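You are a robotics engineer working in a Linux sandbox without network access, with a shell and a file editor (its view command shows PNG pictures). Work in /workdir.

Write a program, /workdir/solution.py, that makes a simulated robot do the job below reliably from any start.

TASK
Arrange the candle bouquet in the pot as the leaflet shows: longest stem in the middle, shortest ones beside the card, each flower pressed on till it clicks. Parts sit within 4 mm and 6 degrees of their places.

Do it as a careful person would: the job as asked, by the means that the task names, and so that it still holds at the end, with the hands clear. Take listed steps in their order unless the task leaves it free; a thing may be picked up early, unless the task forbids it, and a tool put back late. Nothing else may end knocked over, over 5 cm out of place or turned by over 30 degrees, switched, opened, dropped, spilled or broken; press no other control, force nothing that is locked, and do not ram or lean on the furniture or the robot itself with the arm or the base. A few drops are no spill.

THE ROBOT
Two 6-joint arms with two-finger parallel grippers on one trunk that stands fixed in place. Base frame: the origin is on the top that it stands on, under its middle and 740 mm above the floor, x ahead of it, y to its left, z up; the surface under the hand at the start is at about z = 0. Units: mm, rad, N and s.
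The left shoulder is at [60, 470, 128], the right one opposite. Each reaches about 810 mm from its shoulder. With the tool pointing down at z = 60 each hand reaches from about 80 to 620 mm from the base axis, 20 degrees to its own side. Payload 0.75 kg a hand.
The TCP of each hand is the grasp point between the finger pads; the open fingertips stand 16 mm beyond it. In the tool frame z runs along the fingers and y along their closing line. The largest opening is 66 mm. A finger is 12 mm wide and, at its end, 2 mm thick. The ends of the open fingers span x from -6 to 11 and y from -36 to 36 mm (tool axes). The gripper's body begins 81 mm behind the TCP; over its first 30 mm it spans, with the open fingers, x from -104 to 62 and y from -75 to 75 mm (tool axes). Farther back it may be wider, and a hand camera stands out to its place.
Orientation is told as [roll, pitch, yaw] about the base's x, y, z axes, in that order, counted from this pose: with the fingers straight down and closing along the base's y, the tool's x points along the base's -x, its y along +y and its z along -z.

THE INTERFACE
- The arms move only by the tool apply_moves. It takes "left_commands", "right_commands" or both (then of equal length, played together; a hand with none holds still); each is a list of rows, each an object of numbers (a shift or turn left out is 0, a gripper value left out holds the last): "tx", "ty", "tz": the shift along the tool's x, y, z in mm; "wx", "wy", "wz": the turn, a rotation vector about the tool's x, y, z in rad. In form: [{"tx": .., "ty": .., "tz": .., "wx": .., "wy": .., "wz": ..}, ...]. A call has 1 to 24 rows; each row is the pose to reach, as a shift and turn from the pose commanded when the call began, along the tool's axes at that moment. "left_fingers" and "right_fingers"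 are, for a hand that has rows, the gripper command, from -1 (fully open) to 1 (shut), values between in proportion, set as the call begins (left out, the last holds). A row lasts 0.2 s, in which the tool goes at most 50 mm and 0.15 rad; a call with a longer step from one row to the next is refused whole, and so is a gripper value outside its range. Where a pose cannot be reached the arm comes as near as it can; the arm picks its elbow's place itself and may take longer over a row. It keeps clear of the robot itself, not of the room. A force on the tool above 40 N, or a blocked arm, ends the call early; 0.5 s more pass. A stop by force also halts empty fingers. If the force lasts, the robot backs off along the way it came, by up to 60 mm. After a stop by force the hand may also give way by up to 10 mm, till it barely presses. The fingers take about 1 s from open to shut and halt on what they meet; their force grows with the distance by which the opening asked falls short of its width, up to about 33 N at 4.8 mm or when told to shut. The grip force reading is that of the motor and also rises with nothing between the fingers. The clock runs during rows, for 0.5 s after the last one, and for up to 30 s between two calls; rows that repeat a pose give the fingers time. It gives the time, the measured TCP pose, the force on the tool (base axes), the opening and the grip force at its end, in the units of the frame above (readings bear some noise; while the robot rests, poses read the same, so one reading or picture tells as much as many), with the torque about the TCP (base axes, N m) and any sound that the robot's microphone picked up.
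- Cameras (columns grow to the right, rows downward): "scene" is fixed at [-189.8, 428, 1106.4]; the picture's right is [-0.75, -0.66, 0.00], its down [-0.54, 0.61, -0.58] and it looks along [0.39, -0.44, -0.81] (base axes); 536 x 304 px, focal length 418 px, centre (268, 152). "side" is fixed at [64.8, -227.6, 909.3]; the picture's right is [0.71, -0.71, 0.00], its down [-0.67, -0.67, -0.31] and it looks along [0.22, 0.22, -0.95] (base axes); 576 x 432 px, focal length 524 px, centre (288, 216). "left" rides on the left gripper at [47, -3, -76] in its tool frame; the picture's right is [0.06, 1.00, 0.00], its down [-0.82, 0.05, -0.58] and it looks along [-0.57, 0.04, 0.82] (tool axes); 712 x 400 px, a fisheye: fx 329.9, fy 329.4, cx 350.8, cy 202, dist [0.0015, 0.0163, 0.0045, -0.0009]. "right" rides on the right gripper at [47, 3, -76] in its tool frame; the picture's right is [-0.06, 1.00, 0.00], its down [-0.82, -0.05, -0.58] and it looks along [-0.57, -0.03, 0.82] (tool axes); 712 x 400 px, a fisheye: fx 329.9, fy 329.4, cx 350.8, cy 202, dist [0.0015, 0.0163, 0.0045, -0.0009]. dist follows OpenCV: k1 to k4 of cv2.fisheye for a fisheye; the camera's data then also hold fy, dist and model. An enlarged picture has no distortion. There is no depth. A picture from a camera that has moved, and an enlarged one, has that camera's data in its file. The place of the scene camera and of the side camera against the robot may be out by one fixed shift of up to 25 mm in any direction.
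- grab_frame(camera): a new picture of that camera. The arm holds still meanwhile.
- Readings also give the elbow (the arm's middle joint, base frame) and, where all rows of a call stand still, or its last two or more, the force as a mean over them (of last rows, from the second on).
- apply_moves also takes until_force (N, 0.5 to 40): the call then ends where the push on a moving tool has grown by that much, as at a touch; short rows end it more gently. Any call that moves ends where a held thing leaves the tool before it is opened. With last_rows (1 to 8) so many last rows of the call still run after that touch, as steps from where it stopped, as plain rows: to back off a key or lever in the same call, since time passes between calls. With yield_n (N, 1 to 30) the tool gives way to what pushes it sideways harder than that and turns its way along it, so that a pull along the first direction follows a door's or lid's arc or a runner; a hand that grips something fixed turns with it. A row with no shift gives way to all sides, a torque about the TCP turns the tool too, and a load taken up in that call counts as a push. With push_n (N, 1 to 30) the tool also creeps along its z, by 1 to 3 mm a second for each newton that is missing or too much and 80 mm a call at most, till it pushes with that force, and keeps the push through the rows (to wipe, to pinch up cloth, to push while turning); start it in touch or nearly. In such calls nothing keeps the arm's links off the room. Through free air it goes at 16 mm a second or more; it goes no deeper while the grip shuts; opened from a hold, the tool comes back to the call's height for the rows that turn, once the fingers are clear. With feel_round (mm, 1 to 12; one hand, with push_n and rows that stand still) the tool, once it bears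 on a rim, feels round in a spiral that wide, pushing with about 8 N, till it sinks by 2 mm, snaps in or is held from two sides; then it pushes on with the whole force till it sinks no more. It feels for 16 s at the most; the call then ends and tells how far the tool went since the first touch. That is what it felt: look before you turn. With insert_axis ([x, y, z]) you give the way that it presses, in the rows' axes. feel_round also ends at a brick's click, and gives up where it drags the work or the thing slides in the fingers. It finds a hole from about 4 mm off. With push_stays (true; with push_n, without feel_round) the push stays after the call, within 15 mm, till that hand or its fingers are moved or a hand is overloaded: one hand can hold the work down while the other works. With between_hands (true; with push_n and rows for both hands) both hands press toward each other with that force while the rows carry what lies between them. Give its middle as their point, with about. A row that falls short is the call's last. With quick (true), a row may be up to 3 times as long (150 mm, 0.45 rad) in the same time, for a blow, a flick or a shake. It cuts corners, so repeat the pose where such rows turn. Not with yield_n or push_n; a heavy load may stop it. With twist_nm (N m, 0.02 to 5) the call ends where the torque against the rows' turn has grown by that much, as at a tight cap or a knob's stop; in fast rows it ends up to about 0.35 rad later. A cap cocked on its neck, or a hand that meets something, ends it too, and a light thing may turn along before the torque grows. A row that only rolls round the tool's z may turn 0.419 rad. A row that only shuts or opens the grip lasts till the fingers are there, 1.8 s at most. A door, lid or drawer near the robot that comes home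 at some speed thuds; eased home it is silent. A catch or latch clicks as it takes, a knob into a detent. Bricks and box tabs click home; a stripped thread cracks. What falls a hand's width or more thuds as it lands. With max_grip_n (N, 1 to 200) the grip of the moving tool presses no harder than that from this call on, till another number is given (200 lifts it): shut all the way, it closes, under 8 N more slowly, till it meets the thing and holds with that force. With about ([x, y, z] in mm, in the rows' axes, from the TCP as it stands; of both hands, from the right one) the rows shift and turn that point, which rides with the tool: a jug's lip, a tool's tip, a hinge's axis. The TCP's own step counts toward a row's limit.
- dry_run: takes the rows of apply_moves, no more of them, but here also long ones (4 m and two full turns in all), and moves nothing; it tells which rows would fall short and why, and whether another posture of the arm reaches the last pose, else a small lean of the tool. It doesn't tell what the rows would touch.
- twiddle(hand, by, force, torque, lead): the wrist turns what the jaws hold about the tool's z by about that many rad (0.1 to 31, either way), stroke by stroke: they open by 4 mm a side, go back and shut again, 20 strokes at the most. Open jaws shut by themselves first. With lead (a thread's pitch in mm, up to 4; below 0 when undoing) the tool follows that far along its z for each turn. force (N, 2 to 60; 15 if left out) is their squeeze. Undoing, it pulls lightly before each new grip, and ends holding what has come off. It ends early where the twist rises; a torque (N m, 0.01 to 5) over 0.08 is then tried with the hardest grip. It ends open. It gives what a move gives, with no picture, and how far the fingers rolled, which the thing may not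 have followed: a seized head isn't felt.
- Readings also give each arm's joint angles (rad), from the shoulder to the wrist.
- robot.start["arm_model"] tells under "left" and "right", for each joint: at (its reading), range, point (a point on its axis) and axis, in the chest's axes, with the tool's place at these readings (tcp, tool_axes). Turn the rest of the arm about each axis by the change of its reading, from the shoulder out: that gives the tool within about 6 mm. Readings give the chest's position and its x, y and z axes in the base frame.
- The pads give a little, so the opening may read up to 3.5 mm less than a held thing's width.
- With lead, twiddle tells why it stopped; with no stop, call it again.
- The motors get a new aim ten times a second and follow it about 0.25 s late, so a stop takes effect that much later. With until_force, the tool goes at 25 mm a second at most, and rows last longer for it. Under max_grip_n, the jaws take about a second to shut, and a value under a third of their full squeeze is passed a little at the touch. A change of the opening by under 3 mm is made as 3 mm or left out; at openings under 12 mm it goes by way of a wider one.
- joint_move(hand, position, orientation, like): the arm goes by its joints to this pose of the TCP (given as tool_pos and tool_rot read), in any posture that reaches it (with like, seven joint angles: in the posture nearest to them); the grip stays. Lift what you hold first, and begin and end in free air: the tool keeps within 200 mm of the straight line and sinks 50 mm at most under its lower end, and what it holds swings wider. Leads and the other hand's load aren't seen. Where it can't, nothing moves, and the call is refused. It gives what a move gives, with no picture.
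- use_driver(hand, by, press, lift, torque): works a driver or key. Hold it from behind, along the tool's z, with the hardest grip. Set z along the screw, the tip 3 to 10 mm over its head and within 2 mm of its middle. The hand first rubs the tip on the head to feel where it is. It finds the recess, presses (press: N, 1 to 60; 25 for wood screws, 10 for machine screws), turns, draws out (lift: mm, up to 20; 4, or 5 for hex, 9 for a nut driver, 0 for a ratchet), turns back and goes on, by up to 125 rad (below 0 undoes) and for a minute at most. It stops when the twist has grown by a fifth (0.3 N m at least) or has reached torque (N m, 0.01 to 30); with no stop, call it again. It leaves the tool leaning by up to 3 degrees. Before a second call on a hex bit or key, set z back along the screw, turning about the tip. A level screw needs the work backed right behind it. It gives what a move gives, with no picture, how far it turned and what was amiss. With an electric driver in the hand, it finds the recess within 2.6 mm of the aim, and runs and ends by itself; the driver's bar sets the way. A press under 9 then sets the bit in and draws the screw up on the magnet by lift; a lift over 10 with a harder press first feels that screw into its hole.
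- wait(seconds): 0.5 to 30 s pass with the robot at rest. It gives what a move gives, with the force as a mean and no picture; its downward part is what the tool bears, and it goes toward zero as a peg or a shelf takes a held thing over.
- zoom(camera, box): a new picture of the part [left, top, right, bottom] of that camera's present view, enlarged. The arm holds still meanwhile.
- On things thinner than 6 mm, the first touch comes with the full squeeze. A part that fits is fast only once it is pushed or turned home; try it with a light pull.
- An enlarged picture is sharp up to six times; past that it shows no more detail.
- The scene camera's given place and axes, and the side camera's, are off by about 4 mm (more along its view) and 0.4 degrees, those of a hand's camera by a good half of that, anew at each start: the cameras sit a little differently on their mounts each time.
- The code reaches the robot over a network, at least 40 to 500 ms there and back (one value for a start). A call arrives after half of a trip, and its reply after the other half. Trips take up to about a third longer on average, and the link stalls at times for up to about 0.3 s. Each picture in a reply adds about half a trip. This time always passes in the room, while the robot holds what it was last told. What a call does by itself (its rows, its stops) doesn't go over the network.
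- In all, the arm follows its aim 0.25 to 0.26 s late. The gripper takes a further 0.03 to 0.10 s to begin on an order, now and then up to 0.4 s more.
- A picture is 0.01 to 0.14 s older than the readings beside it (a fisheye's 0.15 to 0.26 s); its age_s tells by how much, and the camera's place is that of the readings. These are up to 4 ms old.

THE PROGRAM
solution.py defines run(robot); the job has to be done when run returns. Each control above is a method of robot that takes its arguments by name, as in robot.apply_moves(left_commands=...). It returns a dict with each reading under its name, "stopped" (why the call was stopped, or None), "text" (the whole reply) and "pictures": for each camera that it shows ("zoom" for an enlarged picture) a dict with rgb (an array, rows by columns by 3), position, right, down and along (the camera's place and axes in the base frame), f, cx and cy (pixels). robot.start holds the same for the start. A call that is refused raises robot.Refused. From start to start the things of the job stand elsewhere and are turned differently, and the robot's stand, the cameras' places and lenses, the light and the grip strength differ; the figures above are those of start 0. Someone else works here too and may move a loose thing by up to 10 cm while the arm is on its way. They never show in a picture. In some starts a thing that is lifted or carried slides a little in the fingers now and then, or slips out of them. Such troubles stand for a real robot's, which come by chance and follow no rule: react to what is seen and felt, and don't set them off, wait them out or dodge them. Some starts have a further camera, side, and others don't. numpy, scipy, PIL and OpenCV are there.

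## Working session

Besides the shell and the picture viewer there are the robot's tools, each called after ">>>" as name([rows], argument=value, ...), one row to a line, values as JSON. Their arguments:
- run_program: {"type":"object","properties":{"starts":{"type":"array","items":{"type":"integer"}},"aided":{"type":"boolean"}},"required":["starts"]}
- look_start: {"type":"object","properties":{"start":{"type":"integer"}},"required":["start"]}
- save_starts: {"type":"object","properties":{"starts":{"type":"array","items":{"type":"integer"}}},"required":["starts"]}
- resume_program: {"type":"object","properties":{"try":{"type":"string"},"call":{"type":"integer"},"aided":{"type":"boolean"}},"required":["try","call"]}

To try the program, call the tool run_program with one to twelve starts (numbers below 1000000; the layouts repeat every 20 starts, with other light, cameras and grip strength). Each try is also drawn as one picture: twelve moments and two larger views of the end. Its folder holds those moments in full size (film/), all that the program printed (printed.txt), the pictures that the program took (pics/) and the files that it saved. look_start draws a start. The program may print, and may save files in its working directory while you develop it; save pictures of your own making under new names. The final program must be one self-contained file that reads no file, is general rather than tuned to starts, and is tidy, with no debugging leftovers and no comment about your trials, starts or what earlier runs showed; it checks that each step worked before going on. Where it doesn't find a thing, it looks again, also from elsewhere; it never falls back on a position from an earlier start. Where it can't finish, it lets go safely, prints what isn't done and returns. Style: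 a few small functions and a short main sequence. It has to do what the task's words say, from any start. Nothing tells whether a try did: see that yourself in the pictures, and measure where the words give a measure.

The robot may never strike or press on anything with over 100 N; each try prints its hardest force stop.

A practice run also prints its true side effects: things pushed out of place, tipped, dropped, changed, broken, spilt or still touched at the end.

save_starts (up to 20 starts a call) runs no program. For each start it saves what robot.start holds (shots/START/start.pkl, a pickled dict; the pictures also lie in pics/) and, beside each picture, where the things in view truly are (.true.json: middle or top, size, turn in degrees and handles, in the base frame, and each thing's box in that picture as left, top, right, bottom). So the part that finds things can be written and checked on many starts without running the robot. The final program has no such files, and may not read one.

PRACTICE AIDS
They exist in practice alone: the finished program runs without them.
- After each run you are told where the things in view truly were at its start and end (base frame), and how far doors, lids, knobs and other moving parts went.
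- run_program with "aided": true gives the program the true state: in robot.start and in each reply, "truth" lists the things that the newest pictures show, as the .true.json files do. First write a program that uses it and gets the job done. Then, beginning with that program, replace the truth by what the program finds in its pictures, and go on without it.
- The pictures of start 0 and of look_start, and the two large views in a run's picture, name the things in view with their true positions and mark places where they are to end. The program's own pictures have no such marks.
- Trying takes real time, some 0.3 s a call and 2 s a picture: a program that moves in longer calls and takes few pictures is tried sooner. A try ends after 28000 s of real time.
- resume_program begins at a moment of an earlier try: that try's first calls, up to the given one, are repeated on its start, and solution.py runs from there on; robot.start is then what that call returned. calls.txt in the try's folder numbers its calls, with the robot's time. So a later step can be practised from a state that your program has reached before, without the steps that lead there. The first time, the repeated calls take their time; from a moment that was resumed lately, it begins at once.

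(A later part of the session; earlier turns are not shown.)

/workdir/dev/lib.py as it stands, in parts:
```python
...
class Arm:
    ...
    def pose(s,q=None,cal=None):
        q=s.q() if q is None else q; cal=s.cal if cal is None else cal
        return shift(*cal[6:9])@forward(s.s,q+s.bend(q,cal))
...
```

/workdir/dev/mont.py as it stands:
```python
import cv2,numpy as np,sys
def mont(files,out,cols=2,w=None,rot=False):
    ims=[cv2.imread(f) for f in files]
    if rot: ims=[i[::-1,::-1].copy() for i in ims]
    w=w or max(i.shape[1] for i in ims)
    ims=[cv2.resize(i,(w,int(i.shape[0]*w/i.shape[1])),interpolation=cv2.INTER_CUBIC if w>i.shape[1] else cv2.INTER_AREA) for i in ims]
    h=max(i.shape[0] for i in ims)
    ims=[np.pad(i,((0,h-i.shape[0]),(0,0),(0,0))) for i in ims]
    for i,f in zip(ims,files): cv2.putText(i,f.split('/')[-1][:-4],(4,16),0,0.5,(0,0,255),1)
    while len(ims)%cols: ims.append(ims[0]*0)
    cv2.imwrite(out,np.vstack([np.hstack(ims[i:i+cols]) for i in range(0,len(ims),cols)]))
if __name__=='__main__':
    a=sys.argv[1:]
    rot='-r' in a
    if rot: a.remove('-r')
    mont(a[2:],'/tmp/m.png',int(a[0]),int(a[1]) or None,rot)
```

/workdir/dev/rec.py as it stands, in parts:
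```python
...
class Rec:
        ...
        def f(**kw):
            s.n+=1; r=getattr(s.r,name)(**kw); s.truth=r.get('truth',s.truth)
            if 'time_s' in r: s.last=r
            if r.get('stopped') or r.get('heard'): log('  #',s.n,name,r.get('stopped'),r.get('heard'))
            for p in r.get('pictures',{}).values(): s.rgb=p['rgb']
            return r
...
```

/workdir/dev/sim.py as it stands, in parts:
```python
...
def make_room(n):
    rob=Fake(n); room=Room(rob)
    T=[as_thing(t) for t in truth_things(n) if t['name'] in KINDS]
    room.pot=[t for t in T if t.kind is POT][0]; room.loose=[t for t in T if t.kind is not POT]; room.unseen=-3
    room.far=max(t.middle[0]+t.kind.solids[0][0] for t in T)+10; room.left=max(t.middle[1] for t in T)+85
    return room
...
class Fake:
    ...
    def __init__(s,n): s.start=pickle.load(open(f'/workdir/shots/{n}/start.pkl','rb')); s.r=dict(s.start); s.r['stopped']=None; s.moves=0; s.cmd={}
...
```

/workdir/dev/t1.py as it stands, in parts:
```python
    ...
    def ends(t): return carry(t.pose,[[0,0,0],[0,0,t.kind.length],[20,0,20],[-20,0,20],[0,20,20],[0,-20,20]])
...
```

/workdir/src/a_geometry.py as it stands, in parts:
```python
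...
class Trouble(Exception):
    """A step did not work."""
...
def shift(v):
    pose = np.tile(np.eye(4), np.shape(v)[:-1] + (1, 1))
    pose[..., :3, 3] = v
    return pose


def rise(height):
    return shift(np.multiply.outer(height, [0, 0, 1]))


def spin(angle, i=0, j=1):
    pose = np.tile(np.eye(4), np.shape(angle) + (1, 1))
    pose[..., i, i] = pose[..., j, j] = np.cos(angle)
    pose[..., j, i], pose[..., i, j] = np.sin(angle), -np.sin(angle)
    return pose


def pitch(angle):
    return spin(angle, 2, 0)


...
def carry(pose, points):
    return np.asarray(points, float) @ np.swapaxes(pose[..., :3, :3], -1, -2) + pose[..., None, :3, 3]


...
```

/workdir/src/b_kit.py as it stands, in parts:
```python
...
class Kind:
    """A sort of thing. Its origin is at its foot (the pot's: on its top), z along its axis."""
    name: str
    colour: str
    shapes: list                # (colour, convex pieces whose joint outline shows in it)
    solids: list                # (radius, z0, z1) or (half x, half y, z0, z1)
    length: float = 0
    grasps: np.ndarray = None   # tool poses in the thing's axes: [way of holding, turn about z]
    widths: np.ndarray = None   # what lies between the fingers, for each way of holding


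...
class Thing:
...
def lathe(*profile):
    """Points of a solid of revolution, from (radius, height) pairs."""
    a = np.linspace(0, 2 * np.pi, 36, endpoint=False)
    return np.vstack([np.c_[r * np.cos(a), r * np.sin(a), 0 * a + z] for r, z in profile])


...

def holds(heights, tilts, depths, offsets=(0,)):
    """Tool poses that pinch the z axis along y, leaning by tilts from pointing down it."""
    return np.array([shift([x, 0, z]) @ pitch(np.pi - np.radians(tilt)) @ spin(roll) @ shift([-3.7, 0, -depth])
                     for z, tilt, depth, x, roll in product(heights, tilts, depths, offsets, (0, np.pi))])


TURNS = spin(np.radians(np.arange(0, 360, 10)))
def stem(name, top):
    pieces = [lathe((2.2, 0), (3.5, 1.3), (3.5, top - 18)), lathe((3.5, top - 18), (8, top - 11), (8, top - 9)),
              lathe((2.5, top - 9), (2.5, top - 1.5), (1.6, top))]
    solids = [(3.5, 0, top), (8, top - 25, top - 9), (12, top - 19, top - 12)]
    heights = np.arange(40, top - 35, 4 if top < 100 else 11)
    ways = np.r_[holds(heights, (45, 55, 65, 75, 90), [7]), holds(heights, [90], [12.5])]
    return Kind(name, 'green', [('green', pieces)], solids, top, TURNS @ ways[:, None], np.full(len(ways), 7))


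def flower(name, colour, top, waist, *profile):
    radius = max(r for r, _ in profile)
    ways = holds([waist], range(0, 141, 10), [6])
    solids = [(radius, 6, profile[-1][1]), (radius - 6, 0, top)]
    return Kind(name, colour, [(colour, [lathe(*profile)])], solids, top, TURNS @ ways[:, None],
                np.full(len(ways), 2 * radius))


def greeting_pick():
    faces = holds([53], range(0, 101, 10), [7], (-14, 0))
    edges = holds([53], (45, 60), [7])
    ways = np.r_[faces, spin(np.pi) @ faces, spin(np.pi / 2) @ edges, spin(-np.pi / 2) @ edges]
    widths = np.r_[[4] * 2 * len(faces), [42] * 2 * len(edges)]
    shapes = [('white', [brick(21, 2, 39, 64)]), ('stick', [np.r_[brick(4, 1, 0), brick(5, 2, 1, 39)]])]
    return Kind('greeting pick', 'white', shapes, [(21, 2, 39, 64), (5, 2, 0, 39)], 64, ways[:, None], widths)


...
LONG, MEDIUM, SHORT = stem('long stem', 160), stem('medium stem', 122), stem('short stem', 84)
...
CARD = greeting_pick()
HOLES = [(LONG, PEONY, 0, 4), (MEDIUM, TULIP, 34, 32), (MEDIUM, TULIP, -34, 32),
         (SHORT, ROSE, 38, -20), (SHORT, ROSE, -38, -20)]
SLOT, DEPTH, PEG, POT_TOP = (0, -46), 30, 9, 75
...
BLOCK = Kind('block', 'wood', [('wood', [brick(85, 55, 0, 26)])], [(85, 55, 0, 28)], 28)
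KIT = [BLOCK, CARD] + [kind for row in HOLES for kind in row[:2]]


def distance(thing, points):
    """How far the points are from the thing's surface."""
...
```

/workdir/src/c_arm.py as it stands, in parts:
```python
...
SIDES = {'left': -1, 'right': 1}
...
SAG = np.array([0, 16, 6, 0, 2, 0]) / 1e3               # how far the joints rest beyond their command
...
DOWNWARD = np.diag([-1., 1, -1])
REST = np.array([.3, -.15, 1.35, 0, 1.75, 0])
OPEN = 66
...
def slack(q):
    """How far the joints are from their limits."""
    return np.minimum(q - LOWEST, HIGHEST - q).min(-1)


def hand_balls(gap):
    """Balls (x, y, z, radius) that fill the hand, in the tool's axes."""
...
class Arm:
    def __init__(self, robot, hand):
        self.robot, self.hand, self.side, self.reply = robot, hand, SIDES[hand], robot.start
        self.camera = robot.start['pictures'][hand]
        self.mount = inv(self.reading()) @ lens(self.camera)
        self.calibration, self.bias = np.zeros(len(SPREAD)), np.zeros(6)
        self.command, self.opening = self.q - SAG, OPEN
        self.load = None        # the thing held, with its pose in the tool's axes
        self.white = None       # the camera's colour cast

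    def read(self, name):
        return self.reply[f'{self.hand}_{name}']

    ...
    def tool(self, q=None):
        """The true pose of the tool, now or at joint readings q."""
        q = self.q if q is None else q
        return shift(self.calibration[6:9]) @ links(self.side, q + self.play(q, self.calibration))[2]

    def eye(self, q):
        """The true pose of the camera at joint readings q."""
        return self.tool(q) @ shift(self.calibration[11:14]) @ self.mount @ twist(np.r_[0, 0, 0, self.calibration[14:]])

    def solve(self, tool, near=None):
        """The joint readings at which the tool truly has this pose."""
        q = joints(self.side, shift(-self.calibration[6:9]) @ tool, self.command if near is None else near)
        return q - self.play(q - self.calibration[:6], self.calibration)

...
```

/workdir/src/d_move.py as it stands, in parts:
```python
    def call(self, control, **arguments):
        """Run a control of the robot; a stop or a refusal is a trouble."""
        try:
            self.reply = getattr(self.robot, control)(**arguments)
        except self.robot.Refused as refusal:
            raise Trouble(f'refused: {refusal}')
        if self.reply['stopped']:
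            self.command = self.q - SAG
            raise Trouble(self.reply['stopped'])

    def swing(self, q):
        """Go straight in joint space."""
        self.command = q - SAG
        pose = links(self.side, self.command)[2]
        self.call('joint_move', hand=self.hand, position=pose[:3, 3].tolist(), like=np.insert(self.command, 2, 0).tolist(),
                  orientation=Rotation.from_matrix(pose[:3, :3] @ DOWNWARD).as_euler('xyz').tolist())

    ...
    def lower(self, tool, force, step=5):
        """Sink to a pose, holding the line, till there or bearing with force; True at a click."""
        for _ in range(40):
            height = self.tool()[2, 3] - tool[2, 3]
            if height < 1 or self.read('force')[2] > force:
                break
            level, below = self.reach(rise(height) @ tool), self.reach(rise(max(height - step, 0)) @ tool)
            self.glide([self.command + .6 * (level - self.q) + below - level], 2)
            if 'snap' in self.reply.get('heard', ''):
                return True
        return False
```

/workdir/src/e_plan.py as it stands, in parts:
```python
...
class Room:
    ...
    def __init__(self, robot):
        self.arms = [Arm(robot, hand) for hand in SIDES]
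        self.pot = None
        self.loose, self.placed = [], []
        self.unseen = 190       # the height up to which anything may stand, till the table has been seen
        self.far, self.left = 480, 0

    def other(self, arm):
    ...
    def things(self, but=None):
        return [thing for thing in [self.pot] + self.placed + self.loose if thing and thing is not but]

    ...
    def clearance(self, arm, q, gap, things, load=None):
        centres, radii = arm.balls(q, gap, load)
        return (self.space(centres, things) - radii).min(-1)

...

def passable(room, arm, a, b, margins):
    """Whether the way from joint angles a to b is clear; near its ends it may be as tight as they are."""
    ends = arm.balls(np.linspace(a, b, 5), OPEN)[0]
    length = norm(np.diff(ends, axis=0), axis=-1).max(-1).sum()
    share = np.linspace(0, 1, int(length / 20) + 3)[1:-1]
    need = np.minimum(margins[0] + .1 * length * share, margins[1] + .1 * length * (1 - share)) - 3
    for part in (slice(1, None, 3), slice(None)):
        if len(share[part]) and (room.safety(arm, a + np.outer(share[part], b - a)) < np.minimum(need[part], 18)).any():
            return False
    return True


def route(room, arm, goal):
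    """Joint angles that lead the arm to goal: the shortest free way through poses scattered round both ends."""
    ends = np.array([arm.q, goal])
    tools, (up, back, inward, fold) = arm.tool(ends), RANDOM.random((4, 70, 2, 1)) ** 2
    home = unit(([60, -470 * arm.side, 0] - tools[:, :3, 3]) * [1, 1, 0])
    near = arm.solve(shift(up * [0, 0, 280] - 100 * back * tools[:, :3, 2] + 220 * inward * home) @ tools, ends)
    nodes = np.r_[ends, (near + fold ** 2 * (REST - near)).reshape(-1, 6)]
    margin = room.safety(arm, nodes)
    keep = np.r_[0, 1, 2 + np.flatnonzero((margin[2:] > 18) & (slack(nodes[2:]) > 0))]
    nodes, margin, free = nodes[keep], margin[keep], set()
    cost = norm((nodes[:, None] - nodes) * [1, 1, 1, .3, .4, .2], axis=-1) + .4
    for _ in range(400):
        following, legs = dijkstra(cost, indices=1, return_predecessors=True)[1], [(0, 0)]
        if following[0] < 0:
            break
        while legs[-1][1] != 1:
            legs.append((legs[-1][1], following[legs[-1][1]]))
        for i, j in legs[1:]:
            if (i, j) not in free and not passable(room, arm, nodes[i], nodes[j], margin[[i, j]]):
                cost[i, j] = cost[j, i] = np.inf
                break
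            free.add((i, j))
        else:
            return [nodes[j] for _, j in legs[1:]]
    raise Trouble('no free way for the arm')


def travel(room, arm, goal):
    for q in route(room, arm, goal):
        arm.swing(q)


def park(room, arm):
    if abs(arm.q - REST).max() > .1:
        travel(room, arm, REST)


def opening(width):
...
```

```bash
cd /workdir && mkdir -p old && cp -r src old/src_a && python3 - <<'E'
import re
def sub(path, old, new):
    s=open(path).read(); assert s.count(old)==1,(path,old,s.count(old)); open(path,'w').write(s.replace(old,new))
k='src/b_kit.py'
sub(k,'''    grasps: np.ndarray = None   # tool poses in the thing's axes: [way of holding, turn about z]
    widths: np.ndarray = None   # what lies between the fingers, for each way of holding
''','''    turns: np.ndarray = None    # the turns about z that leave it as it is
    grasps: list = None


@dataclass(eq=False)
class Grasp:
    tool: np.ndarray            # in the thing's axes
    width: float
    cost: float
''')
sub(k,'''def holds(heights, tilts, depths, offsets=(0,)):
    """Tool poses that pinch the z axis along y, leaning by tilts from pointing down it."""
    return np.array([shift([x, 0, z]) @ pitch(np.pi - np.radians(tilt)) @ spin(roll) @ shift([-3.7, 0, -depth])
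                     for z, tilt, depth, x, roll in product(heights, tilts, depths, offsets, (0, np.pi))])
''','''def pinches(at, tilts, depth, width, cost=0):
    """Grasps along y of the pose at, leaning by tilts (degrees) from pointing down its z."""
    return [Grasp(at @ pitch(np.pi - np.radians(tilt)) @ spin(roll) @ shift([-3.7, 0, -depth]), width,
                  cost + abs(tilt - 25) / 30) for tilt, roll in product(tilts, (0, np.pi))]
''')
sub(k,'''    heights = np.arange(40, top - 35, 4 if top < 100 else 11)
    ways = np.r_[holds(heights, (45, 55, 65, 75, 90), [7]), holds(heights, [90], [12.5])]
    return Kind(name, 'green', [('green', pieces)], solids, top, TURNS @ ways[:, None], np.full(len(ways), 7))
''','''    grasps = []
    for z in range(40, top - 35, 4 if top < 100 else 11):
        grasps += pinches(rise(z), (45, 55, 65, 75, 90), 7, 7, z / 100) + pinches(rise(z), [90], 12.5, 7, 2)
    return Kind(name, 'green', [('green', pieces)], solids, top, TURNS, grasps)
''')
sub(k,'''    ways = holds([waist], range(0, 141, 10), [6])
    solids = [(radius, 6, profile[-1][1]), (radius - 6, 0, top)]
    return Kind(name, colour, [(colour, [lathe(*profile)])], solids, top, TURNS @ ways[:, None],
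                np.full(len(ways), 2 * radius))
''','''    solids = [(radius, 6, profile[-1][1]), (radius - 6, 0, top)]
    grasps = pinches(rise(waist), range(0, 141, 10), 6, 2 * radius)
    return Kind(name, colour, [(colour, [lathe(*profile)])], solids, top, TURNS, grasps)
''')
sub(k,'''    faces = holds([53], range(0, 101, 10), [7], (-14, 0))
    edges = holds([53], (45, 60), [7])
    ways = np.r_[faces, spin(np.pi) @ faces, spin(np.pi / 2) @ edges, spin(-np.pi / 2) @ edges]
    widths = np.r_[[4] * 2 * len(faces), [42] * 2 * len(edges)]
''','''    grasps = pinches(rise(53) @ spin(np.pi / 2), range(0, 91, 15), 7, 42)
    for x, z in product((-15, -8, 0), (46, 52, 58)):
        grasps += pinches(shift([x, 0, z]), range(0, 101, 10), 8, 4, abs(x) / 20)
''')
sub(k,"64, ways[:, None], widths)","64, TURNS[::18], grasps)")
sub(k,'''KIT = [BLOCK, CARD] + [kind for row in HOLES for kind in row[:2]]
''','''# The parts in the leaflet's order, each with its place in the pot's axes.
PLACES = [Thing(stem, shift([x, y, -DEPTH])) for stem, _, x, y in HOLES]
PLACES += [Thing(flower, shift([x, y, stem.length - DEPTH - PEG])) for stem, flower, x, y in HOLES]
PLACES += [Thing(CARD, shift([*SLOT, -DEPTH]))]
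STEM_UNDER = dict(zip(PLACES[5:10], PLACES))
KIT = [BLOCK] + [place.kind for place in PLACES]
''')
a='src/c_arm.py'
sub(a,"REST = np.array([.3, -.15, 1.35, 0, 1.75, 0])","REST = np.array([.35, -.3, 1.5, 0, 1.8, -1.2])         # out of the way, with the table in view")
sub(a,'''    def __init__(self, robot, hand):
        self.robot, self.hand, self.side, self.reply = robot, hand, SIDES[hand], robot.start
''','''    def __init__(self, robot, hand, readings):
        self.robot, self.hand, self.side, self.readings = robot, hand, SIDES[hand], readings
''')
sub(a,"return self.reply[f'{self.hand}_{name}']","return self.readings[f'{self.hand}_{name}']")
sub(a,'''        self.load = None        # the thing held, with its pose in the tool's axes
''','''        self.load = None        # the thing held, with its pose in the tool's axes
        self.width = 0          # of what the fingers hold
''')
m='src/d_move.py'
sub(m,'''            self.reply = getattr(self.robot, control)(**arguments)
''','''            reply = getattr(self.robot, control)(**arguments)
''')
sub(m,'''        if self.reply['stopped']:
            self.command = self.q - SAG
            raise Trouble(self.reply['stopped'])
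''','''        self.readings.update(reply)
        self.readings['clicked'] |= 'snap' in str(reply.get('heard'))
        if reply.get('stopped'):
            self.command = self.q - SAG
            raise Trouble(reply['stopped'])
        return reply
''')
sub(m,'''till there or bearing with force; True at a click."""
        for _ in range(40):
            height = self.tool()[2, 3] - tool[2, 3]
            if height < 1 or self.read('force')[2] > force:
                break
''','''till there, bearing with force or clicked; tell what height is left."""
        for _ in range(40):
            height = self.tool()[2, 3] - tool[2, 3]
            if height < 1 or self.read('force')[2] > force or self.readings['clicked']:
                break
''')
sub(m,'''            if 'snap' in self.reply.get('heard', ''):
                return True
        return False
''','''        return height
''')
p='src/e_plan.py'
sub(p,'''        self.arms = [Arm(robot, hand) for hand in SIDES]
        self.pot = None
        self.loose, self.placed = [], []
''','''        self.readings = dict(robot.start, clicked=False)
        self.arms = [Arm(robot, hand, self.readings) for hand in SIDES]
        self.calibrated = False
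        self.pot = None
        self.loose = []
        self.placed = {}        # for each of the PLACES that is filled, the part in it
''')
sub(p,"        self.far, self.left = 480, 0\n","        self.far, self.left = 440, 360\n")
sub(p,"[self.pot] + self.placed + self.loose if","[self.pot, *self.placed.values(), *self.loose] if")
sub(p,"def passable(room, arm, a, b, margins):","def passable(room, arm, a, b, margins, wide):")
sub(p,'is clear; near its ends','is clear by wide; near its ends')
sub(p,"np.minimum(need[part], 18)","np.minimum(need[part], wide)")
sub(p,'''def route(room, arm, goal):
    """Joint angles that lead the arm to goal: the shortest free way through poses scattered round both ends."""''','''def detour(room, arm, goal, wide):
    """The shortest way to goal that is clear by wide, through poses scattered round both ends; or None."""''')
sub(p,"(margin[2:] > 18)","(margin[2:] > wide)")
sub(p,"margin[[i, j]]):","margin[[i, j]], wide):")
s=open(p).read()
s=s[:s.index("    raise Trouble('no free way for the arm')")]+'''

def route(room, arm, goal):
    return detour(room, arm, goal, 40) or detour(room, arm, goal, 18) or detour(room, arm, goal, 12)


def travel(room, arm, goal):
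    way = route(room, arm, goal)
    if not way:
        raise Trouble(f'no free way for the {arm.hand} arm')
    for q in way:
        arm.swing(q)


def park(room, arm):
    if abs(arm.q - REST).max() > .1:
        travel(room, arm, REST)


def rate(room, arm, part, pose, grasps, spare):
    """For each grasp and turn, how well the arm can come, hold the part at pose and go; and its joint angles.

    spare is how much wider than the part the fingers are open meanwhile.
    """
    tools = pose @ part.kind.turns @ np.array([grasp.tool for grasp in grasps])[:, None]
    widths, others = np.array([grasp.width for grasp in grasps]), room.things(but=part)
    q = arm.solve(tools, np.zeros(6))
    stages = [(q, False)] + [(arm.solve(tools @ rise(-d), q), False) for d in (20, 45)]
    stages += [(arm.solve(rise(d) @ tools, q), True) for d in (20, 45)]
    score = np.min([np.minimum(60 * slack(v), 40 * (abs(v[..., 4]) - .1)) for v, _ in stages], 0)
    score[np.max([abs(v - q).max(-1) for v, _ in stages], 0) > .7] = -1
    for (v, shut), width in product(stages, np.unique(widths)):
        live = (score > 0) & (widths == width)[:, None]
        things = others + [Thing(part.kind, pose)] * (not shut)
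        score[live] = np.minimum(score[live], room.clearance(arm, v[live], min(width + spare * (not shut), OPEN), things))
    return score, q
'''
open(p,'w').write(s)
E
cat > /tmp/feas.py <<'E'
exec(open('/workdir/dev/sim.py').read())
def best(room,part,goal):
    out=[]
    for arm in room.arms:
        G=part.kind.grasps
        a,_=rate(room,arm,part,part.pose,G,22); b,_=rate(room,arm,part,goal,G,14)
        s=np.minimum(a.max(1),b.max(1)); v=np.minimum(s,7)-[g.cost for g in G]-9*(s<2); i=v.argmax()
        out.append((v[i],s[i],arm.hand[0],np.degrees(np.arccos(-G[i].tool[2,2])),G[i].width,a.max(),b.max()))
    return max(out)
for n in map(int,sys.argv[1:]):
    room=make_room(n); s=''; t0=time.time()
    for _ in PLACES:
        kind=next(p.kind for p in PLACES if p not in room.placed); free=[p for p in PLACES if p.kind is kind and p not in room.placed]
        parts=[t for t in room.loose if t.kind is kind]; c=np.mean([t.middle for t in parts],0)
        place=max(free,key=lambda p:norm((room.pot.pose@p.pose)[:3,3]-c)); goal=room.pot.pose@place.pose
        r,part=max(((best(room,t,goal),t) for t in parts),key=lambda r:r[0][0])
        s+=f" {kind.name[:2]}:{r[2]}{r[3]:.0f}"+('e' if r[4]==42 else '')+f"/{r[1]:.0f}"+(f"!({r[5]:.0f},{r[6]:.0f})" if r[1]<2 else '')
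        room.loose.remove(part); room.placed[place]=Thing(kind,goal)
    print(n,s,f'{time.time()-t0:.0f}s',flush=True)
E
(python3 /tmp/feas.py 0 1 2 3 4 5 6 7 8 9 > /tmp/f1.txt &  python3 /tmp/feas.py 10 11 12 13 14 15 16 17 18 19 > /tmp/f2.txt; wait); cat /tmp/f1.txt /tmp/f2.txt
```

```text
0  lo:l45/7 me:l55/7 me:l45/7 sh:l55/4 sh:l55/1!(4,5) pe:r20/7 tu:l50/7 tu:r50/7 ro:r30/7 ro:r30/7 gr:l30e/3 3s
1  lo:l45/7 me:r45/7 me:l45/7 sh:l55/3 sh:r55/2 pe:r20/7 tu:r60/7 tu:r80/7 ro:l30/7 ro:r30/7 gr:l30e/3 3s
2  lo:l45/7 me:l45/7 me:l45/7 sh:l55/4 sh:l45/1!(6,5) pe:r30/7 tu:l30/-0!(-0,7) tu:r30/7 ro:l30/7 ro:r30/7 gr:l30e/3 4s
3  lo:l45/7 me:l55/7 me:l45/7 sh:l55/4 sh:l75/4 pe:r20/7 tu:l60/7 tu:r70/7 ro:r30/7 ro:r30/7 gr:r30e/3 3s
4  lo:l45/7 me:l45/7 me:l45/7 sh:l55/3 sh:l75/4 pe:r30/7 tu:l30/7 tu:l110/7 ro:r30/7 ro:l30/7 gr:l10/-1!(11,-1) 4s
5  lo:l45/7 me:l45/7 me:l45/7 sh:l55/4 sh:l75/3 pe:r30/7 tu:l30/2 tu:r40/7 ro:l30/7 ro:r30/7 gr:l30e/3 3s
6  lo:l45/7 me:r45/7 me:l45/7 sh:l75/3 sh:l55/1!(4,5) pe:r20/7 tu:l60/4 tu:r70/7 ro:r30/7 ro:r30/7 gr:l30e/3 3s
7  lo:l45/7 me:l45/7 me:l45/7 sh:l55/4 sh:l55/1!(4,5) pe:r20/7 tu:l30/7 tu:r50/7 ro:r30/7 ro:r30/7 gr:l30e/3 3s
8  lo:l45/7 me:l45/7 me:l45/7 sh:l75/4 sh:l55/1!(4,5) pe:l20/7 tu:l80/7 tu:r60/7 ro:l30/7 ro:l30/7 gr:l30e/3 3s
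9  lo:l45/7 me:l45/7 me:l45/7 sh:l75/4 sh:l55/1!(4,5) pe:r30/7 tu:l80/1!(4,7) tu:r40/7 ro:l30/7 ro:r30/7 gr:l30e/3 3s
10  lo:l45/7 me:l45/7 me:l45/7 sh:l55/3 sh:l45/1!(6,5) pe:r20/7 tu:l30/7 tu:r30/7 ro:l30/7 ro:l30/7 gr:l30e/3 4s
11  lo:l45/7 me:l45/7 me:l45/7 sh:l75/4 sh:l55/3 pe:r30/7 tu:l20/7 tu:r30/7 ro:l30/7 ro:r30/7 gr:l20/-2!(11,-2) 3s
12  lo:l45/7 me:l45/7 me:l45/7 sh:l75/4 sh:l55/1!(4,5) pe:r30/7 tu:l60/7 tu:r30/7 ro:l30/7 ro:l30/7 gr:l30e/3 4s
13  lo:l45/7 me:r45/7 me:l45/7 sh:l55/4 sh:l45/1!(6,5) pe:r20/7 tu:r0/7 tu:r30/7 ro:r30/7 ro:r30/7 gr:r30e/3 3s
14  lo:l45/7 me:l45/7 me:l45/7 sh:l55/4 sh:l75/4 pe:r20/7 tu:l80/7 tu:r30/7 ro:r30/7 ro:r30/7 gr:l30e/3 4s
15  lo:l45/7 me:r45/7 me:l45/7 sh:r55/4 sh:l65/1!(6,1) pe:r30/7 tu:l40/7 tu:r50/7 ro:l30/7 ro:r50/7 gr:r30e/-6!(11,-6) 4s
16  lo:l45/7 me:l45/7 me:l45/7 sh:l55/4 sh:l75/4 pe:r20/7 tu:l30/7 tu:r70/7 ro:r30/7 ro:r30/7 gr:r30e/3 3s
17  lo:l45/7 me:l45/7 me:l45/7 sh:l55/4 sh:l75/4 pe:r20/7 tu:l30/7 tu:r70/7 ro:r30/7 ro:r30/7 gr:l30e/3 3s
18  lo:l45/7 me:l45/7 me:l45/7 sh:l55/1!(7,1) sh:l55/1!(4,5) pe:r30/7 tu:l30/-1!(9,7) tu:r90/5 ro:r30/7 ro:r30/7 gr:l10/-1!(11,-1) 3s
19  lo:l45/7 me:r45/7 me:l45/7 sh:l55/4 sh:l55/1!(4,5) pe:r30/7 tu:l30/7 tu:r60/7 ro:r30/7 ro:r30/7 gr:l30e/3 3s
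```

```bash
cd /workdir && cat > /tmp/card.py <<'E'
exec(open('/workdir/dev/sim.py').read())
for n in map(int,sys.argv[1:]):
    room=make_room(n); card=[t for t in room.loose if t.kind is CARD][0]
    room.loose=[t for t in room.loose if t.kind is BLOCK]
    for p in PLACES[:10]: room.placed[p]=Thing(p.kind,room.pot.pose@p.pose)
    goal=room.pot.pose@PLACES[10].pose; tilts=range(0,91,10)
    print(n,'far',room.far)
    for arm in room.arms:
        G=pinches(rise(53)@spin(np.pi/2),tilts,7,42)
        print('  ',arm.hand,'pick',rate(room,arm,card,card.pose,G,22)[0].max(1).reshape(-1,2).max(1).round())
        for z,d in (53,7),(58,7),(53,12),(60,12):
          G=pinches(rise(z)@spin(np.pi/2),tilts,d,42)
          print('      z',z,d,*[rate(room,arm,card,rise(e)@goal,G,10)[0].max(1).reshape(-1,2).max(1).round().astype(int) for e in (0,15)])
E
python3 /tmp/card.py 0 4 11 15 18
```

```text
0 far 442.0
   left pick [11. 11. 11. 11. 11. 11. 11. 11. 11.  4.]
      z 53 7 [ -2  -6  -1   3   3   2   2   2   3 -12] [-6 -6  0  3  3  2  2  2  3  0]
      z 58 7 [-6 -6  0  3  3  2  2  2  3 -7] [-6 -6  0  2  3  2  2  2  2  0]
      z 53 12 [-6 -6  2  5  5  5  5  5 -1 -4] [-6 -6  2  5  5  5  5  5 -1 -4]
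      z 60 12 [-6 -6  2  5  5  5  5  5 -1 -4] [-6 -6  2  3  4  4  3  3 -1 -5]
   right pick [ -6.  -6.  -6.  -6.  -6.   5.   2. -12.  -1.  -6.]
      z 53 7 [-17 -10  -1   3   3   2   2   2   3 -12] [-21 -17   0   3   3   2   2   2   3   3]
      z 58 7 [-18 -11   0   3   3   2   2   2   3  -7] [-26 -17   0   2   3   2   2   2   2   1]
      z 53 12 [-18 -11   2   5   5   5   5   5   5  -4] [-26 -16   2   5   5   5   5   5   5   3]
      z 60 12 [-18 -16   2   5   5   5   5   5   5  -4] [-19 -16   2   3   4   4   4   3   4   4]
4 far 465.0
   left pick [11. 11. 11. 11. 11. 11. 11. 11.  9.  1.]
      z 53 7 [ -6  -6  -6 -11 -17 -23 -21 -15 -15 -28] [ -6  -6  -6 -12 -18 -24 -25 -19 -15 -20]
      z 58 7 [ -6  -6  -6 -11 -17 -23 -25 -15 -15 -28] [ -6  -6  -6 -12 -18 -24 -25 -21 -18 -18]
      z 53 12 [ -6  -6  -6 -11 -17 -23 -21 -12 -10 -23] [ -6  -6  -6 -12 -18 -24 -23 -17 -15 -20]
      z 60 12 [ -6  -6  -6 -12 -18 -23 -25 -13 -10 -23] [ -6  -6  -6 -13 -19 -24 -24 -20 -16 -19]
   right pick [ -6.  -6.  -6.  -6.  -6.  -6.  -9. -12. -15. -18.]
      z 53 7 [-17  -6  -1   3   3   2   2   2   3   3] [-6 -6  0  3  3  2  2  2  3  3]
      z 58 7 [-6 -6  0  3  3  2  2  2  3  3] [-6 -6  0  2  3  2  2  2  2  1]
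      z 53 12 [-6 -6  2  5  5  5  5  5  5  5] [-6 -6  2  5  5  5  5  5  5  5]
      z 60 12 [-6 -6  2  5  5  5  5  5  5  5] [-6 -6  2  3  4  5  4  4  4  5]
11 far 445.3
   left pick [ 9. 11. 11. 11. 11. 11. 11. 11.  6. -0.]
      z 53 7 [-17 -10  -6 -12 -18 -23 -22 -15 -15 -28] [-21 -17  -7 -13 -19 -24 -25 -19 -15 -20]
      z 58 7 [-18 -11  -6 -13 -18 -23 -25 -15 -14 -28] [-26 -17  -8 -14 -19 -24 -26 -21 -18 -18]
      z 53 12 [-18 -11  -6 -13 -18 -23 -21 -12 -10 -23] [-26 -16  -8 -14 -19 -24 -23 -17 -15 -20]
      z 60 12 [-18 -16  -7 -13 -19 -24 -25 -13 -10 -23] [-19 -16  -9 -14 -20 -25 -24 -20 -16 -19]
   right pick [ -6.  -6.  -6.  -6.  -6.  -6.  -9. -12. -14. -18.]
      z 53 7 [-6 -6 -6 -6 -6 -3 -6 -8  0 -5] [ -6  -6  -6  -6  -6  -6  -6  -7 -10  -3]
      z 58 7 [ -6  -6  -6  -6  -6  -2  -6  -8 -11  -4] [ -6  -6  -6  -6  -6  -6  -6  -7 -10  -2]
      z 53 12 [-6 -6 -6 -6 -6 -1 -6 -8 -1 -5] [ -6  -6  -6  -6  -6  -6  -6  -7 -10  -3]
      z 60 12 [-6 -6 -6 -6 -6 -6 -6 -8  0 -4] [-6 -6 -6 -6 -6 -6 -2 -6 -9 -3]
15 far 520.0
   left pick [ 11.  11.  11.  11.  11.  -3. -10. -17. -23.  -1.]
      z 53 7 [ -6  -6  -6  -6  -9 -13 -16 -15 -15 -22] [ -6  -6  -6  -6 -10 -14 -17 -19 -15 -20]
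      z 58 7 [ -6  -6  -6  -6  -9 -13 -16 -15 -15 -22] [ -6  -6  -6  -6 -10 -14 -17 -20 -18 -18]
      z 53 12 [ -6  -6  -6  -6  -9 -13 -17 -12 -10 -22] [ -6  -6  -6  -6 -10 -14 -17 -17 -15 -20]
      z 60 12 [ -6  -6  -6  -6  -9 -13 -17 -13 -10 -22] [ -6  -6  -6  -6 -10 -14 -17 -19 -16 -19]
   right pick [ 11.  11.  11.  11.  10.  -0.  -7. -11. -15. -19.]
      z 53 7 [ -6  -6  -6  -6 -14 -19 -22 -15 -15 -28] [ -6  -6  -6  -6 -15 -20 -24 -19 -15 -20]
      z 58 7 [ -6  -6  -6  -6 -14 -19 -24 -15 -15 -28] [ -6  -6  -6  -6 -15 -20 -24 -21 -18 -18]
      z 53 12 [ -6  -6  -6  -6 -14 -19 -21 -12 -10 -23] [ -6  -6  -6  -6 -15 -20 -23 -17 -15 -20]
      z 60 12 [ -6  -6  -6  -6 -14 -20 -24 -13 -10 -23] [ -6  -6  -6  -6 -15 -20 -24 -20 -16 -18]
18 far 507.0
   left pick [-11.  -2.   7.  11.  11.  11.  11.  11.  11.   4.]
      z 53 7 [ -6  -6  -6 -11 -17 -23 -21 -15 -20 -28] [ -6  -6  -6 -12 -18 -24 -25 -19 -15 -20]
      z 58 7 [ -6  -6  -6 -11 -18 -23 -25 -15 -15 -28] [ -6  -6  -6 -12 -19 -24 -25 -21 -18 -18]
      z 53 12 [ -6  -6  -6 -11 -17 -23 -21 -12 -19 -28] [ -6  -6  -6 -12 -19 -24 -23 -17 -15 -20]
      z 60 12 [ -6  -6  -6 -12 -18 -24 -25 -13 -15 -28] [ -6  -6  -6 -13 -19 -25 -24 -20 -16 -19]
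   right pick [ -6.  -6.  -6.  -6.  -6.  -6.  -9. -12. -14. -18.]
      z 53 7 [-17  -6  -1   3   3   2   2   2   3   3] [-21  -6   0   3   3   2   2   2   3   3]
      z 58 7 [-18  -6   0   3   3   2   2   2   3   3] [-4 -6  0  2  3  2  2  2  2  1]
      z 53 12 [-18  -6   2   5   5   5   5   5   5   5] [-4 -6  2  5  5  5  5  5  5  5]
      z 60 12 [-18  -6   2   5   5   5   5   5   5   5] [-6 -6  2  3  4  5  4  4  4  5]
```

```bash
cd /workdir && cat > /tmp/card2.py <<'E'
exec(open('/workdir/dev/sim.py').read())
np.set_printoptions(precision=2)
r=Fake(0).start['arm_model']['right']; print([j['range'] for j in r['joints']] if 'joints' in r else r)
for n in map(int,sys.argv[1:]):
    room=make_room(n); card=[t for t in room.loose if t.kind is CARD][0]
    room.loose=[t for t in room.loose if t.kind is BLOCK]
    for p in PLACES[:10]: room.placed[p]=Thing(p.kind,room.pot.pose@p.pose)
    goal=room.pot.pose@PLACES[10].pose
    print(n,'far',room.far,goal[:3,3])
    for arm in room.arms:
      for t in (10,15,20,25,30,45,60,90):
        for g in pinches(rise(53)@spin(np.pi/2),[t],12,42):
            T=goal@g.tool
            if (goal[:3,1]@T[:3,2])<0: T=goal@spin(np.pi)@g.tool
            q=arm.solve(T,np.zeros(6)); q2=arm.solve(rise(40)@T,q); print('  ',arm.hand,t,q,'%.2f %.2f'%(slack(q),slack(q2)),'%.0f %.0f'%(room.clearance(arm,q[None],52,room.things())[0],room.clearance(arm,q2[None],42,room.things())[0]))
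E
python3 /tmp/card2.py 11 15
```

```text
{'at': [0.92241, 0.37682, 0.0, 1.00793, -0.00157, 1.77308, 0.91647], 'range': [[-3.05433, 3.05433], [-1.81514, 1.22173], [0.0, 0.0], [0.03491, 3.10669], [-3.05433, 3.05433], [-1.8326, 2.19911], [-3.05433, 3.05433]], 'point': [[60.0, -470.0, -48.0], [60.0, -470.0, 0.0], [60.0, -470.0, 0.0], [160.1, -337.9, 257.1], [278.8, -181.2, 294.1], [338.1, -102.9, 312.5], [337.2, -104.3, 207.8]], 'axis': [[0.0, 0.0, 1.0], [-0.7971, 0.6038, 0.0], [0.0, 0.0, 0.0], [-0.7971, 0.6038, 0.0], [0.5934, 0.7834, 0.1849], [-0.7969, 0.6041, -0.0015], [-0.0087, -0.014, -0.9999]], 'slides': [False, False, False, False, False, False, False], 'tcp': [336.5, -105.7, 112.8], 'tool_axes': [[-1.0, -0.0048, 0.008], [-0.0049, 0.9999, -0.0139], [-0.0079, -0.014, -0.9999]]}
11 far 445.3 [351.43  59.09  45.  ]
   left 10 [ 0.91  0.66  0.99  0.11  1.64 -2.49] 0.46 0.33 -38 1
   left 10 [0.91 0.68 0.94 0.11 1.66 0.65] 0.44 0.31 -11 -10
   left 15 [ 0.89  0.73  0.87  0.16  1.76 -2.5 ] 0.34 0.21 -33 2
   left 15 [0.89 0.76 0.82 0.16 1.77 0.64] 0.33 0.18 -7 -1
   left 20 [ 0.88  0.81  0.74  0.21  1.88 -2.49] 0.22 0.06 -29 2
   left 20 [0.87 0.85 0.68 0.21 1.9  0.65] 0.20 0.02 2 5
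   left 25 [ 0.86  0.91  0.57  0.27  2.02 -2.47] 0.08 -0.16 -24 1
   left 25 [0.85 0.97 0.47 0.27 2.06 0.67] 0.04 -0.15 6 -1
   left 30 [ 0.84  1.11  0.2   0.36  2.25 -2.39] -0.15 -0.21 -13 -8
   left 30 [0.84 1.12 0.2  0.36 2.24 0.74] -0.14 -0.20 4 -10
   left 45 [ 0.8   1.18  0.2   0.57  2.39 -2.31] -0.29 -0.35 -9 -13
   left 45 [0.8  1.19 0.2  0.56 2.39 0.82] -0.29 -0.34 -4 -15
   left 60 [ 0.78  1.25  0.2   0.81  2.52 -2.16] -0.42 -0.46 -3 -7
   left 60 [0.77 1.26 0.2  0.8  2.51 0.96] -0.41 -0.45 -4 -6
   left 90 [ 0.75  1.41  0.2  -1.64 -2.65  1.49] -0.90 -0.90 -28 -8
   left 90 [0.75 1.42 0.2  1.48 2.65 1.47] -0.55 -0.55 -32 -12
   right 10 [ 1.01  1.09  0.2   0.18  1.9  -1.81] -0.10 -0.10 -24 -3
   right 10 [1.   1.09 0.2  0.18 1.9  1.32] -0.10 -0.10 0 -0
   right 15 [ 0.99  1.1   0.2   0.27  1.92 -1.81] -0.10 -0.10 -25 -3
   right 15 [0.98 1.1  0.2  0.26 1.92 1.32] -0.10 -0.10 5 -4
   right 20 [ 0.96  1.11  0.2   0.36  1.94 -1.81] -0.10 -0.10 -22 -7
   right 20 [0.95 1.11 0.2  0.35 1.94 1.32] -0.10 -0.10 6 -7
   right 25 [ 0.93  1.12  0.2   0.44  1.96 -1.81] -0.10 -0.10 -17 -10
   right 25 [0.92 1.13 0.2  0.44 1.96 1.32] -0.10 -0.10 6 -10
   right 30 [ 0.91  1.13  0.2   0.53  1.98 -1.8 ] -0.10 -0.10 -10 -13
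   right 30 [0.9  1.14 0.2  0.53 1.98 1.33] -0.10 -0.10 5 -13
   right 45 [ 0.85  1.19  0.2   0.79  2.03 -1.77] -0.10 -0.10 -3 -15
   right 45 [0.84 1.2  0.2  0.78 2.03 1.36] -0.10 -0.10 1 -16
   right 60 [ 0.8   1.26  0.2   1.04  2.07 -1.73] -0.10 -0.10 -7 -16
   right 60 [0.8  1.27 0.2  1.04 2.07 1.4 ] -0.10 -0.10 -4 -16
   right 90 [ 0.76  1.41  0.2  -1.59 -2.12  1.53] -0.37 -0.37 -25 -15
   right 90 [0.76 1.42 0.2  1.55 2.12 1.51] -0.25 -0.19 -29 -16
15 far 520.0 [493.66  15.61  45.  ]
   left 10 [ 0.77  1.1   0.2   0.15  1.95 -2.21] -0.10 -0.10 -15 -31
   left 10 [0.76 1.11 0.2  0.15 1.95 0.93] -0.10 -0.10 -12 -24
   left 15 [ 0.75  1.11  0.2   0.22  1.99 -2.2 ] -0.10 -0.10 -12 -28
   left 15 [0.74 1.12 0.2  0.22 1.99 0.93] -0.10 -0.10 -14 -21
   left 20 [ 0.73  1.13  0.2   0.29  2.04 -2.19] -0.10 -0.10 -18 -24
   left 20 [0.72 1.13 0.2  0.29 2.04 0.94] -0.10 -0.10 -20 -17
   left 25 [ 0.71  1.14  0.2   0.37  2.08 -2.18] -0.10 -0.10 -24 -19
   left 25 [0.7  1.14 0.2  0.36 2.08 0.96] -0.10 -0.10 -24 -20
   left 30 [ 0.69  1.15  0.2   0.44  2.13 -2.16] -0.10 -0.10 -24 -13
   left 30 [0.68 1.16 0.2  0.44 2.12 0.97] -0.10 -0.10 -24 -16
   left 45 [ 0.65  1.21  0.2   0.68  2.24 -2.08] -0.14 -0.18 -30 -8
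   left 45 [0.64 1.21 0.2  0.67 2.24 1.05] -0.14 -0.18 -30 -9
   left 60 [ 0.61  1.27  0.2   0.94  2.34 -1.97] -0.24 -0.27 -34 -12
   left 60 [0.61 1.28 0.2  0.93 2.33 1.16] -0.23 -0.26 -30 -20
   left 90 [ 0.59  1.41  0.2  -1.6  -2.43  1.52] -0.68 -0.68 -33 -28
   left 90 [0.59 1.42 0.2  1.53 2.43 1.5 ] -0.33 -0.33 -36 -28
   right 10 [ 0.81  1.11  0.2   0.12  1.96 -2.42] -0.10 -0.10 -19 -24
   right 10 [0.8  1.12 0.2  0.12 1.96 0.72] -0.10 -0.10 -23 -27
   right 15 [ 0.79  1.12  0.2   0.18  2.02 -2.41] -0.10 -0.10 -21 -24
   right 15 [0.79 1.13 0.2  0.18 2.02 0.72] -0.10 -0.10 -16 -24
   right 20 [ 0.78  1.14  0.2   0.24  2.08 -2.4 ] -0.10 -0.10 -23 -25
   right 20 [0.77 1.14 0.2  0.24 2.07 0.74] -0.10 -0.10 -17 -25
   right 25 [ 0.76  1.15  0.2   0.31  2.13 -2.38] -0.10 -0.10 -21 -28
   right 25 [0.76 1.16 0.2  0.3  2.13 0.75] -0.10 -0.10 -16 -26
   right 30 [ 0.75  1.16  0.2   0.37  2.19 -2.36] -0.10 -0.14 -21 -32
   right 30 [0.74 1.17 0.2  0.37 2.18 0.77] -0.10 -0.13 -18 -30
   right 45 [ 0.72  1.22  0.2   0.58  2.34 -2.27] -0.24 -0.28 -25 -32
   right 45 [0.71 1.22 0.2  0.57 2.33 0.86] -0.23 -0.27 -19 -27
   right 60 [ 0.69  1.27  0.2   0.84  2.46 -2.13] -0.36 -0.39 -13 -21
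   right 60 [0.69 1.28 0.2  0.83 2.46 1.  ] -0.36 -0.39 -12 -18
   right 90 [ 0.67  1.41  0.2  -1.62 -2.59  1.51] -0.84 -0.84 -3 -9
   right 90 [0.67 1.41 0.2  1.51 2.59 1.49] -0.49 -0.49 -11 -4
```

```bash
cd /workdir && cat > /tmp/sh.py <<'E'
exec(open('/workdir/dev/sim.py').read())
me=Thing(SHORT,np.eye(4))
for z in (34,40,44,48,52):
  s=''
  for g in pinches(rise(z),(35,45,55,65,75,90),7,7):
    def cl(gap,f,d=(0,)):
        b=hand_balls(gap); return min((f(carry(g.tool@rise(-k),b[:,:3]))-b[:,3]).min() for k in d)
    near=lambda p:np.where(np.hypot(p[:,0],p[:,1])<70,p[:,2]-30,p[:,2]+45)
    s+=' | %d,%d,%d p%d'%(cl(29,lambda p:distance(me,p),(0,20)),cl(21,lambda p:distance(me,p),(0,20)),cl(7,lambda p:distance(Thing(Kind('','',0,SHORT.solids[1:]),np.eye(4)),p)),cl(21,near))
  print(z,s)
for n in (0,2,18):
    room=make_room(n); room.loose=[t for t in room.loose if t.kind not in(LONG,MEDIUM)]
    for p in PLACES[:3]: room.placed[p]=Thing(p.kind,room.pot.pose@p.pose)
    G=[g for z in (40,44,48) for g in pinches(rise(z),(35,45,55,65,75,90),7,7)]; arm=room.arms[0]
    for t in room.loose:
        if t.kind is SHORT: print(n,'pick',rate(room,arm,t,t.pose,G,22)[0].max(1).round().astype(int))
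    for p in PLACES[3:5]:
        for e in (0,10): print(n,'put ',rate(room,arm,Thing(SHORT,0),rise(e)@room.pot.pose@p.pose,G,14)[0].max(1).round().astype(int),e)
E
python3 /tmp/sh.py; python3 dev/mont.py -r 3 420 $(ls runs/014_start7/views/007[26].png runs/014_start7/views/0080.png)
```

```text
34  | 2,-1,-7 p-6 | 5,2,-2 p-6 | 4,0,-5 p-6 | 8,5,1 p-6 | 7,3,0 p-5 | 11,7,5 p-5 | 10,7,3 p-4 | 11,7,8 p-6 | 11,7,6 p-8 | 11,7,11 p-16 | 11,7,11 p-22 | 11,7,15 p-41
40  | 2,-1,-7 p0 | 4,1,-4 p0 | 3,0,-5 p0 | 6,3,-1 p0 | 5,1,-1 p0 | 8,6,1 p0 | 7,4,0 p1 | 11,7,4 p0 | 9,6,2 p-2 | 11,7,6 p-10 | 11,7,5 p-16 | 11,7,9 p-35
44  | 2,-1,-6 p3 | 3,0,-4 p3 | 2,0,-6 p3 | 4,1,-2 p3 | 4,0,-5 p4 | 6,3,0 p4 | 5,2,-2 p5 | 8,5,1 p3 | 7,4,0 p1 | 10,7,3 p-6 | 9,6,2 p-12 | 10,7,6 p-31
48  | 2,-1,-8 p7 | 3,0,-7 p7 | 2,0,-7 p7 | 4,0,-5 p7 | 3,0,-5 p8 | 5,2,-2 p8 | 4,1,-3 p9 | 6,4,-1 p7 | 5,2,-1 p5 | 7,4,0 p-2 | 7,3,0 p-8 | 8,5,2 p-27
52  | 2,-1,-5 p11 | 2,-1,-7 p11 | 2,-1,-5 p11 | 3,0,-5 p11 | 2,-1,-5 p12 | 3,0,-3 p12 | 3,0,-4 p13 | 4,1,-2 p11 | 3,0,-4 p9 | 5,2,-2 p1 | 4,2,-3 p-4 | 6,3,-1 p-23
0 pick [ 3  2  3 -1  4 -2 -1 -8 -1 -1 -1 -2  3  3  3  0  4 -3 -1 -8 -1 -2 -1 -2  3  3  3 -1  3 -3 -1 -8 -1 -2 -1 -2]
0 pick [ 3  5  3  4  4  8  6  0  8  0  0 -1  3  3  3  4  4  6  5 -1  7  0 -1 -1  3  3  3  4  3  5  3 -1  4 -1 -1 -1]
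0 put  [-1  0  0  1  1  2  3  1  4 -1 -1 -1 -2  0 -1  1  0  4  2  5  4  0 -1 -1 -2 -1 -1  0  0  2  0  4  1  3 -1 -1] 0
0 put  [-1  1  0  4  2  6  4  7  6  4 -1 -1 -2  0 -1  1  0  4  2  5  4  5  3 -1 -2  0 -1  0  0  2  0  4  1  4  3 -1] 10
0 put  [-1  0  0  1  1  2  3  1  4 -2 -1 -1 -2  0 -1  1  0  3  2  5  4  0  1 -1 -2 -1 -1  0  0  2  0  3  1  4  3 -1] 0
0 put  [-1  1  0  4  2  6  3  7  6  6  7 -1 -2  0 -1  1  0  4  2  5  4  6  5 -1 -2 -1 -1  0  0  2  0  3  1  4  3 -1] 10
2 pick [ 3  5  3  6  4 -2 -1 -2 -1 -6  0 -6  3  3  3  4  4  0 -1 -2  0 -7  0 -6  3  3  3  4  3 -1  0  0  0  0  0  0]
2 pick [ 3  5  3  6  4  8  6 -1  8 -1 -1 -4  3  3  3  4  4  6  5 -1  7 -1 -1 -3  3  3  3  4  3  5  3  0  4 -1 -1 -2]
2 put  [-1  0  0  1  1  2  3  1  4 -4 -1 -1 -2  0 -1  1  0  4  2  5  4 -1 -1 -1 -1 -1 -1  0  0  2  0  4  1  1  3 -1] 0
2 put  [-1  1  0  4  2  6  3  7  6  3  4 -1 -1  0 -1  1  0  4  2  5  4  6  4 -1 -2 -1 -1  0  0  2  0  4  1  4  3 -1] 10
2 put  [-1  0  0  1  1  2  3  1  4 -4 -1 -1 -2  0 -1  1  0  3  2  5  4  0  1 -1 -1 -1 -1  0  0  2  0  3  1  4  3 -1] 0
2 put  [-1  1  0  4  1  6  3  7  6  6  7 -1 -2  0 -1  1  0  3  2  5  4  6  5 -1 -2 -1 -1  0  0  2  0  3  1  4  3 -1] 10
18 pick [ 3  2  3 -1  4 -5 -1 -2 -1 -3 -1 -1  3  2  3 -1  4 -6 -1 -1 -1 -3 -1 -3  3  3  3 -1  3 -4 -1 -1 -1 -2 -1 -2]
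18 pick [ 3  4  3  4  4  7  6 -1  7 -2 -1 -2  3  4  3  5  4  6  5 -1  7 -2  0 -2  3  3  3  4  3  5  3 -1  4 -2  0 -2]
18 put  [ -6  -6  -6  -6   0   1  -1   0  -1  -5  -1 -11  -6  -6  -6  -6  -3  -1  -1   1  -2  -5  -1  -1  -6  -6  -6  -6  -3  -1   0   1  -2  -1  -1  -1] 0
18 put  [-6 -6 -6 -6 -3 -3  0  1 -2 -2 -1 -1 -6 -6 -6 -6 -2 -3 -1  0  0  0 -1 -1 -6 -6 -5 -6 -2 -3 -1 -1  0  2 -1 -1] 10
18 put  [-1  0  0  1  1  2  3  2  4 -1 -1  0 -1  0 -1  1  0  3  2  5  4  2  3 -1 -1 -1 -1  0  0  2  0  3  1  4  3 -1] 0
18 put  [-1  1  0  4  1  6  3  7  6  7  7 -1 -2  0 -1  1  0  3  2  5  4  6  5 -1 -2 -1 -1  0  0  2  0  3  1  4  3 -1] 10
```

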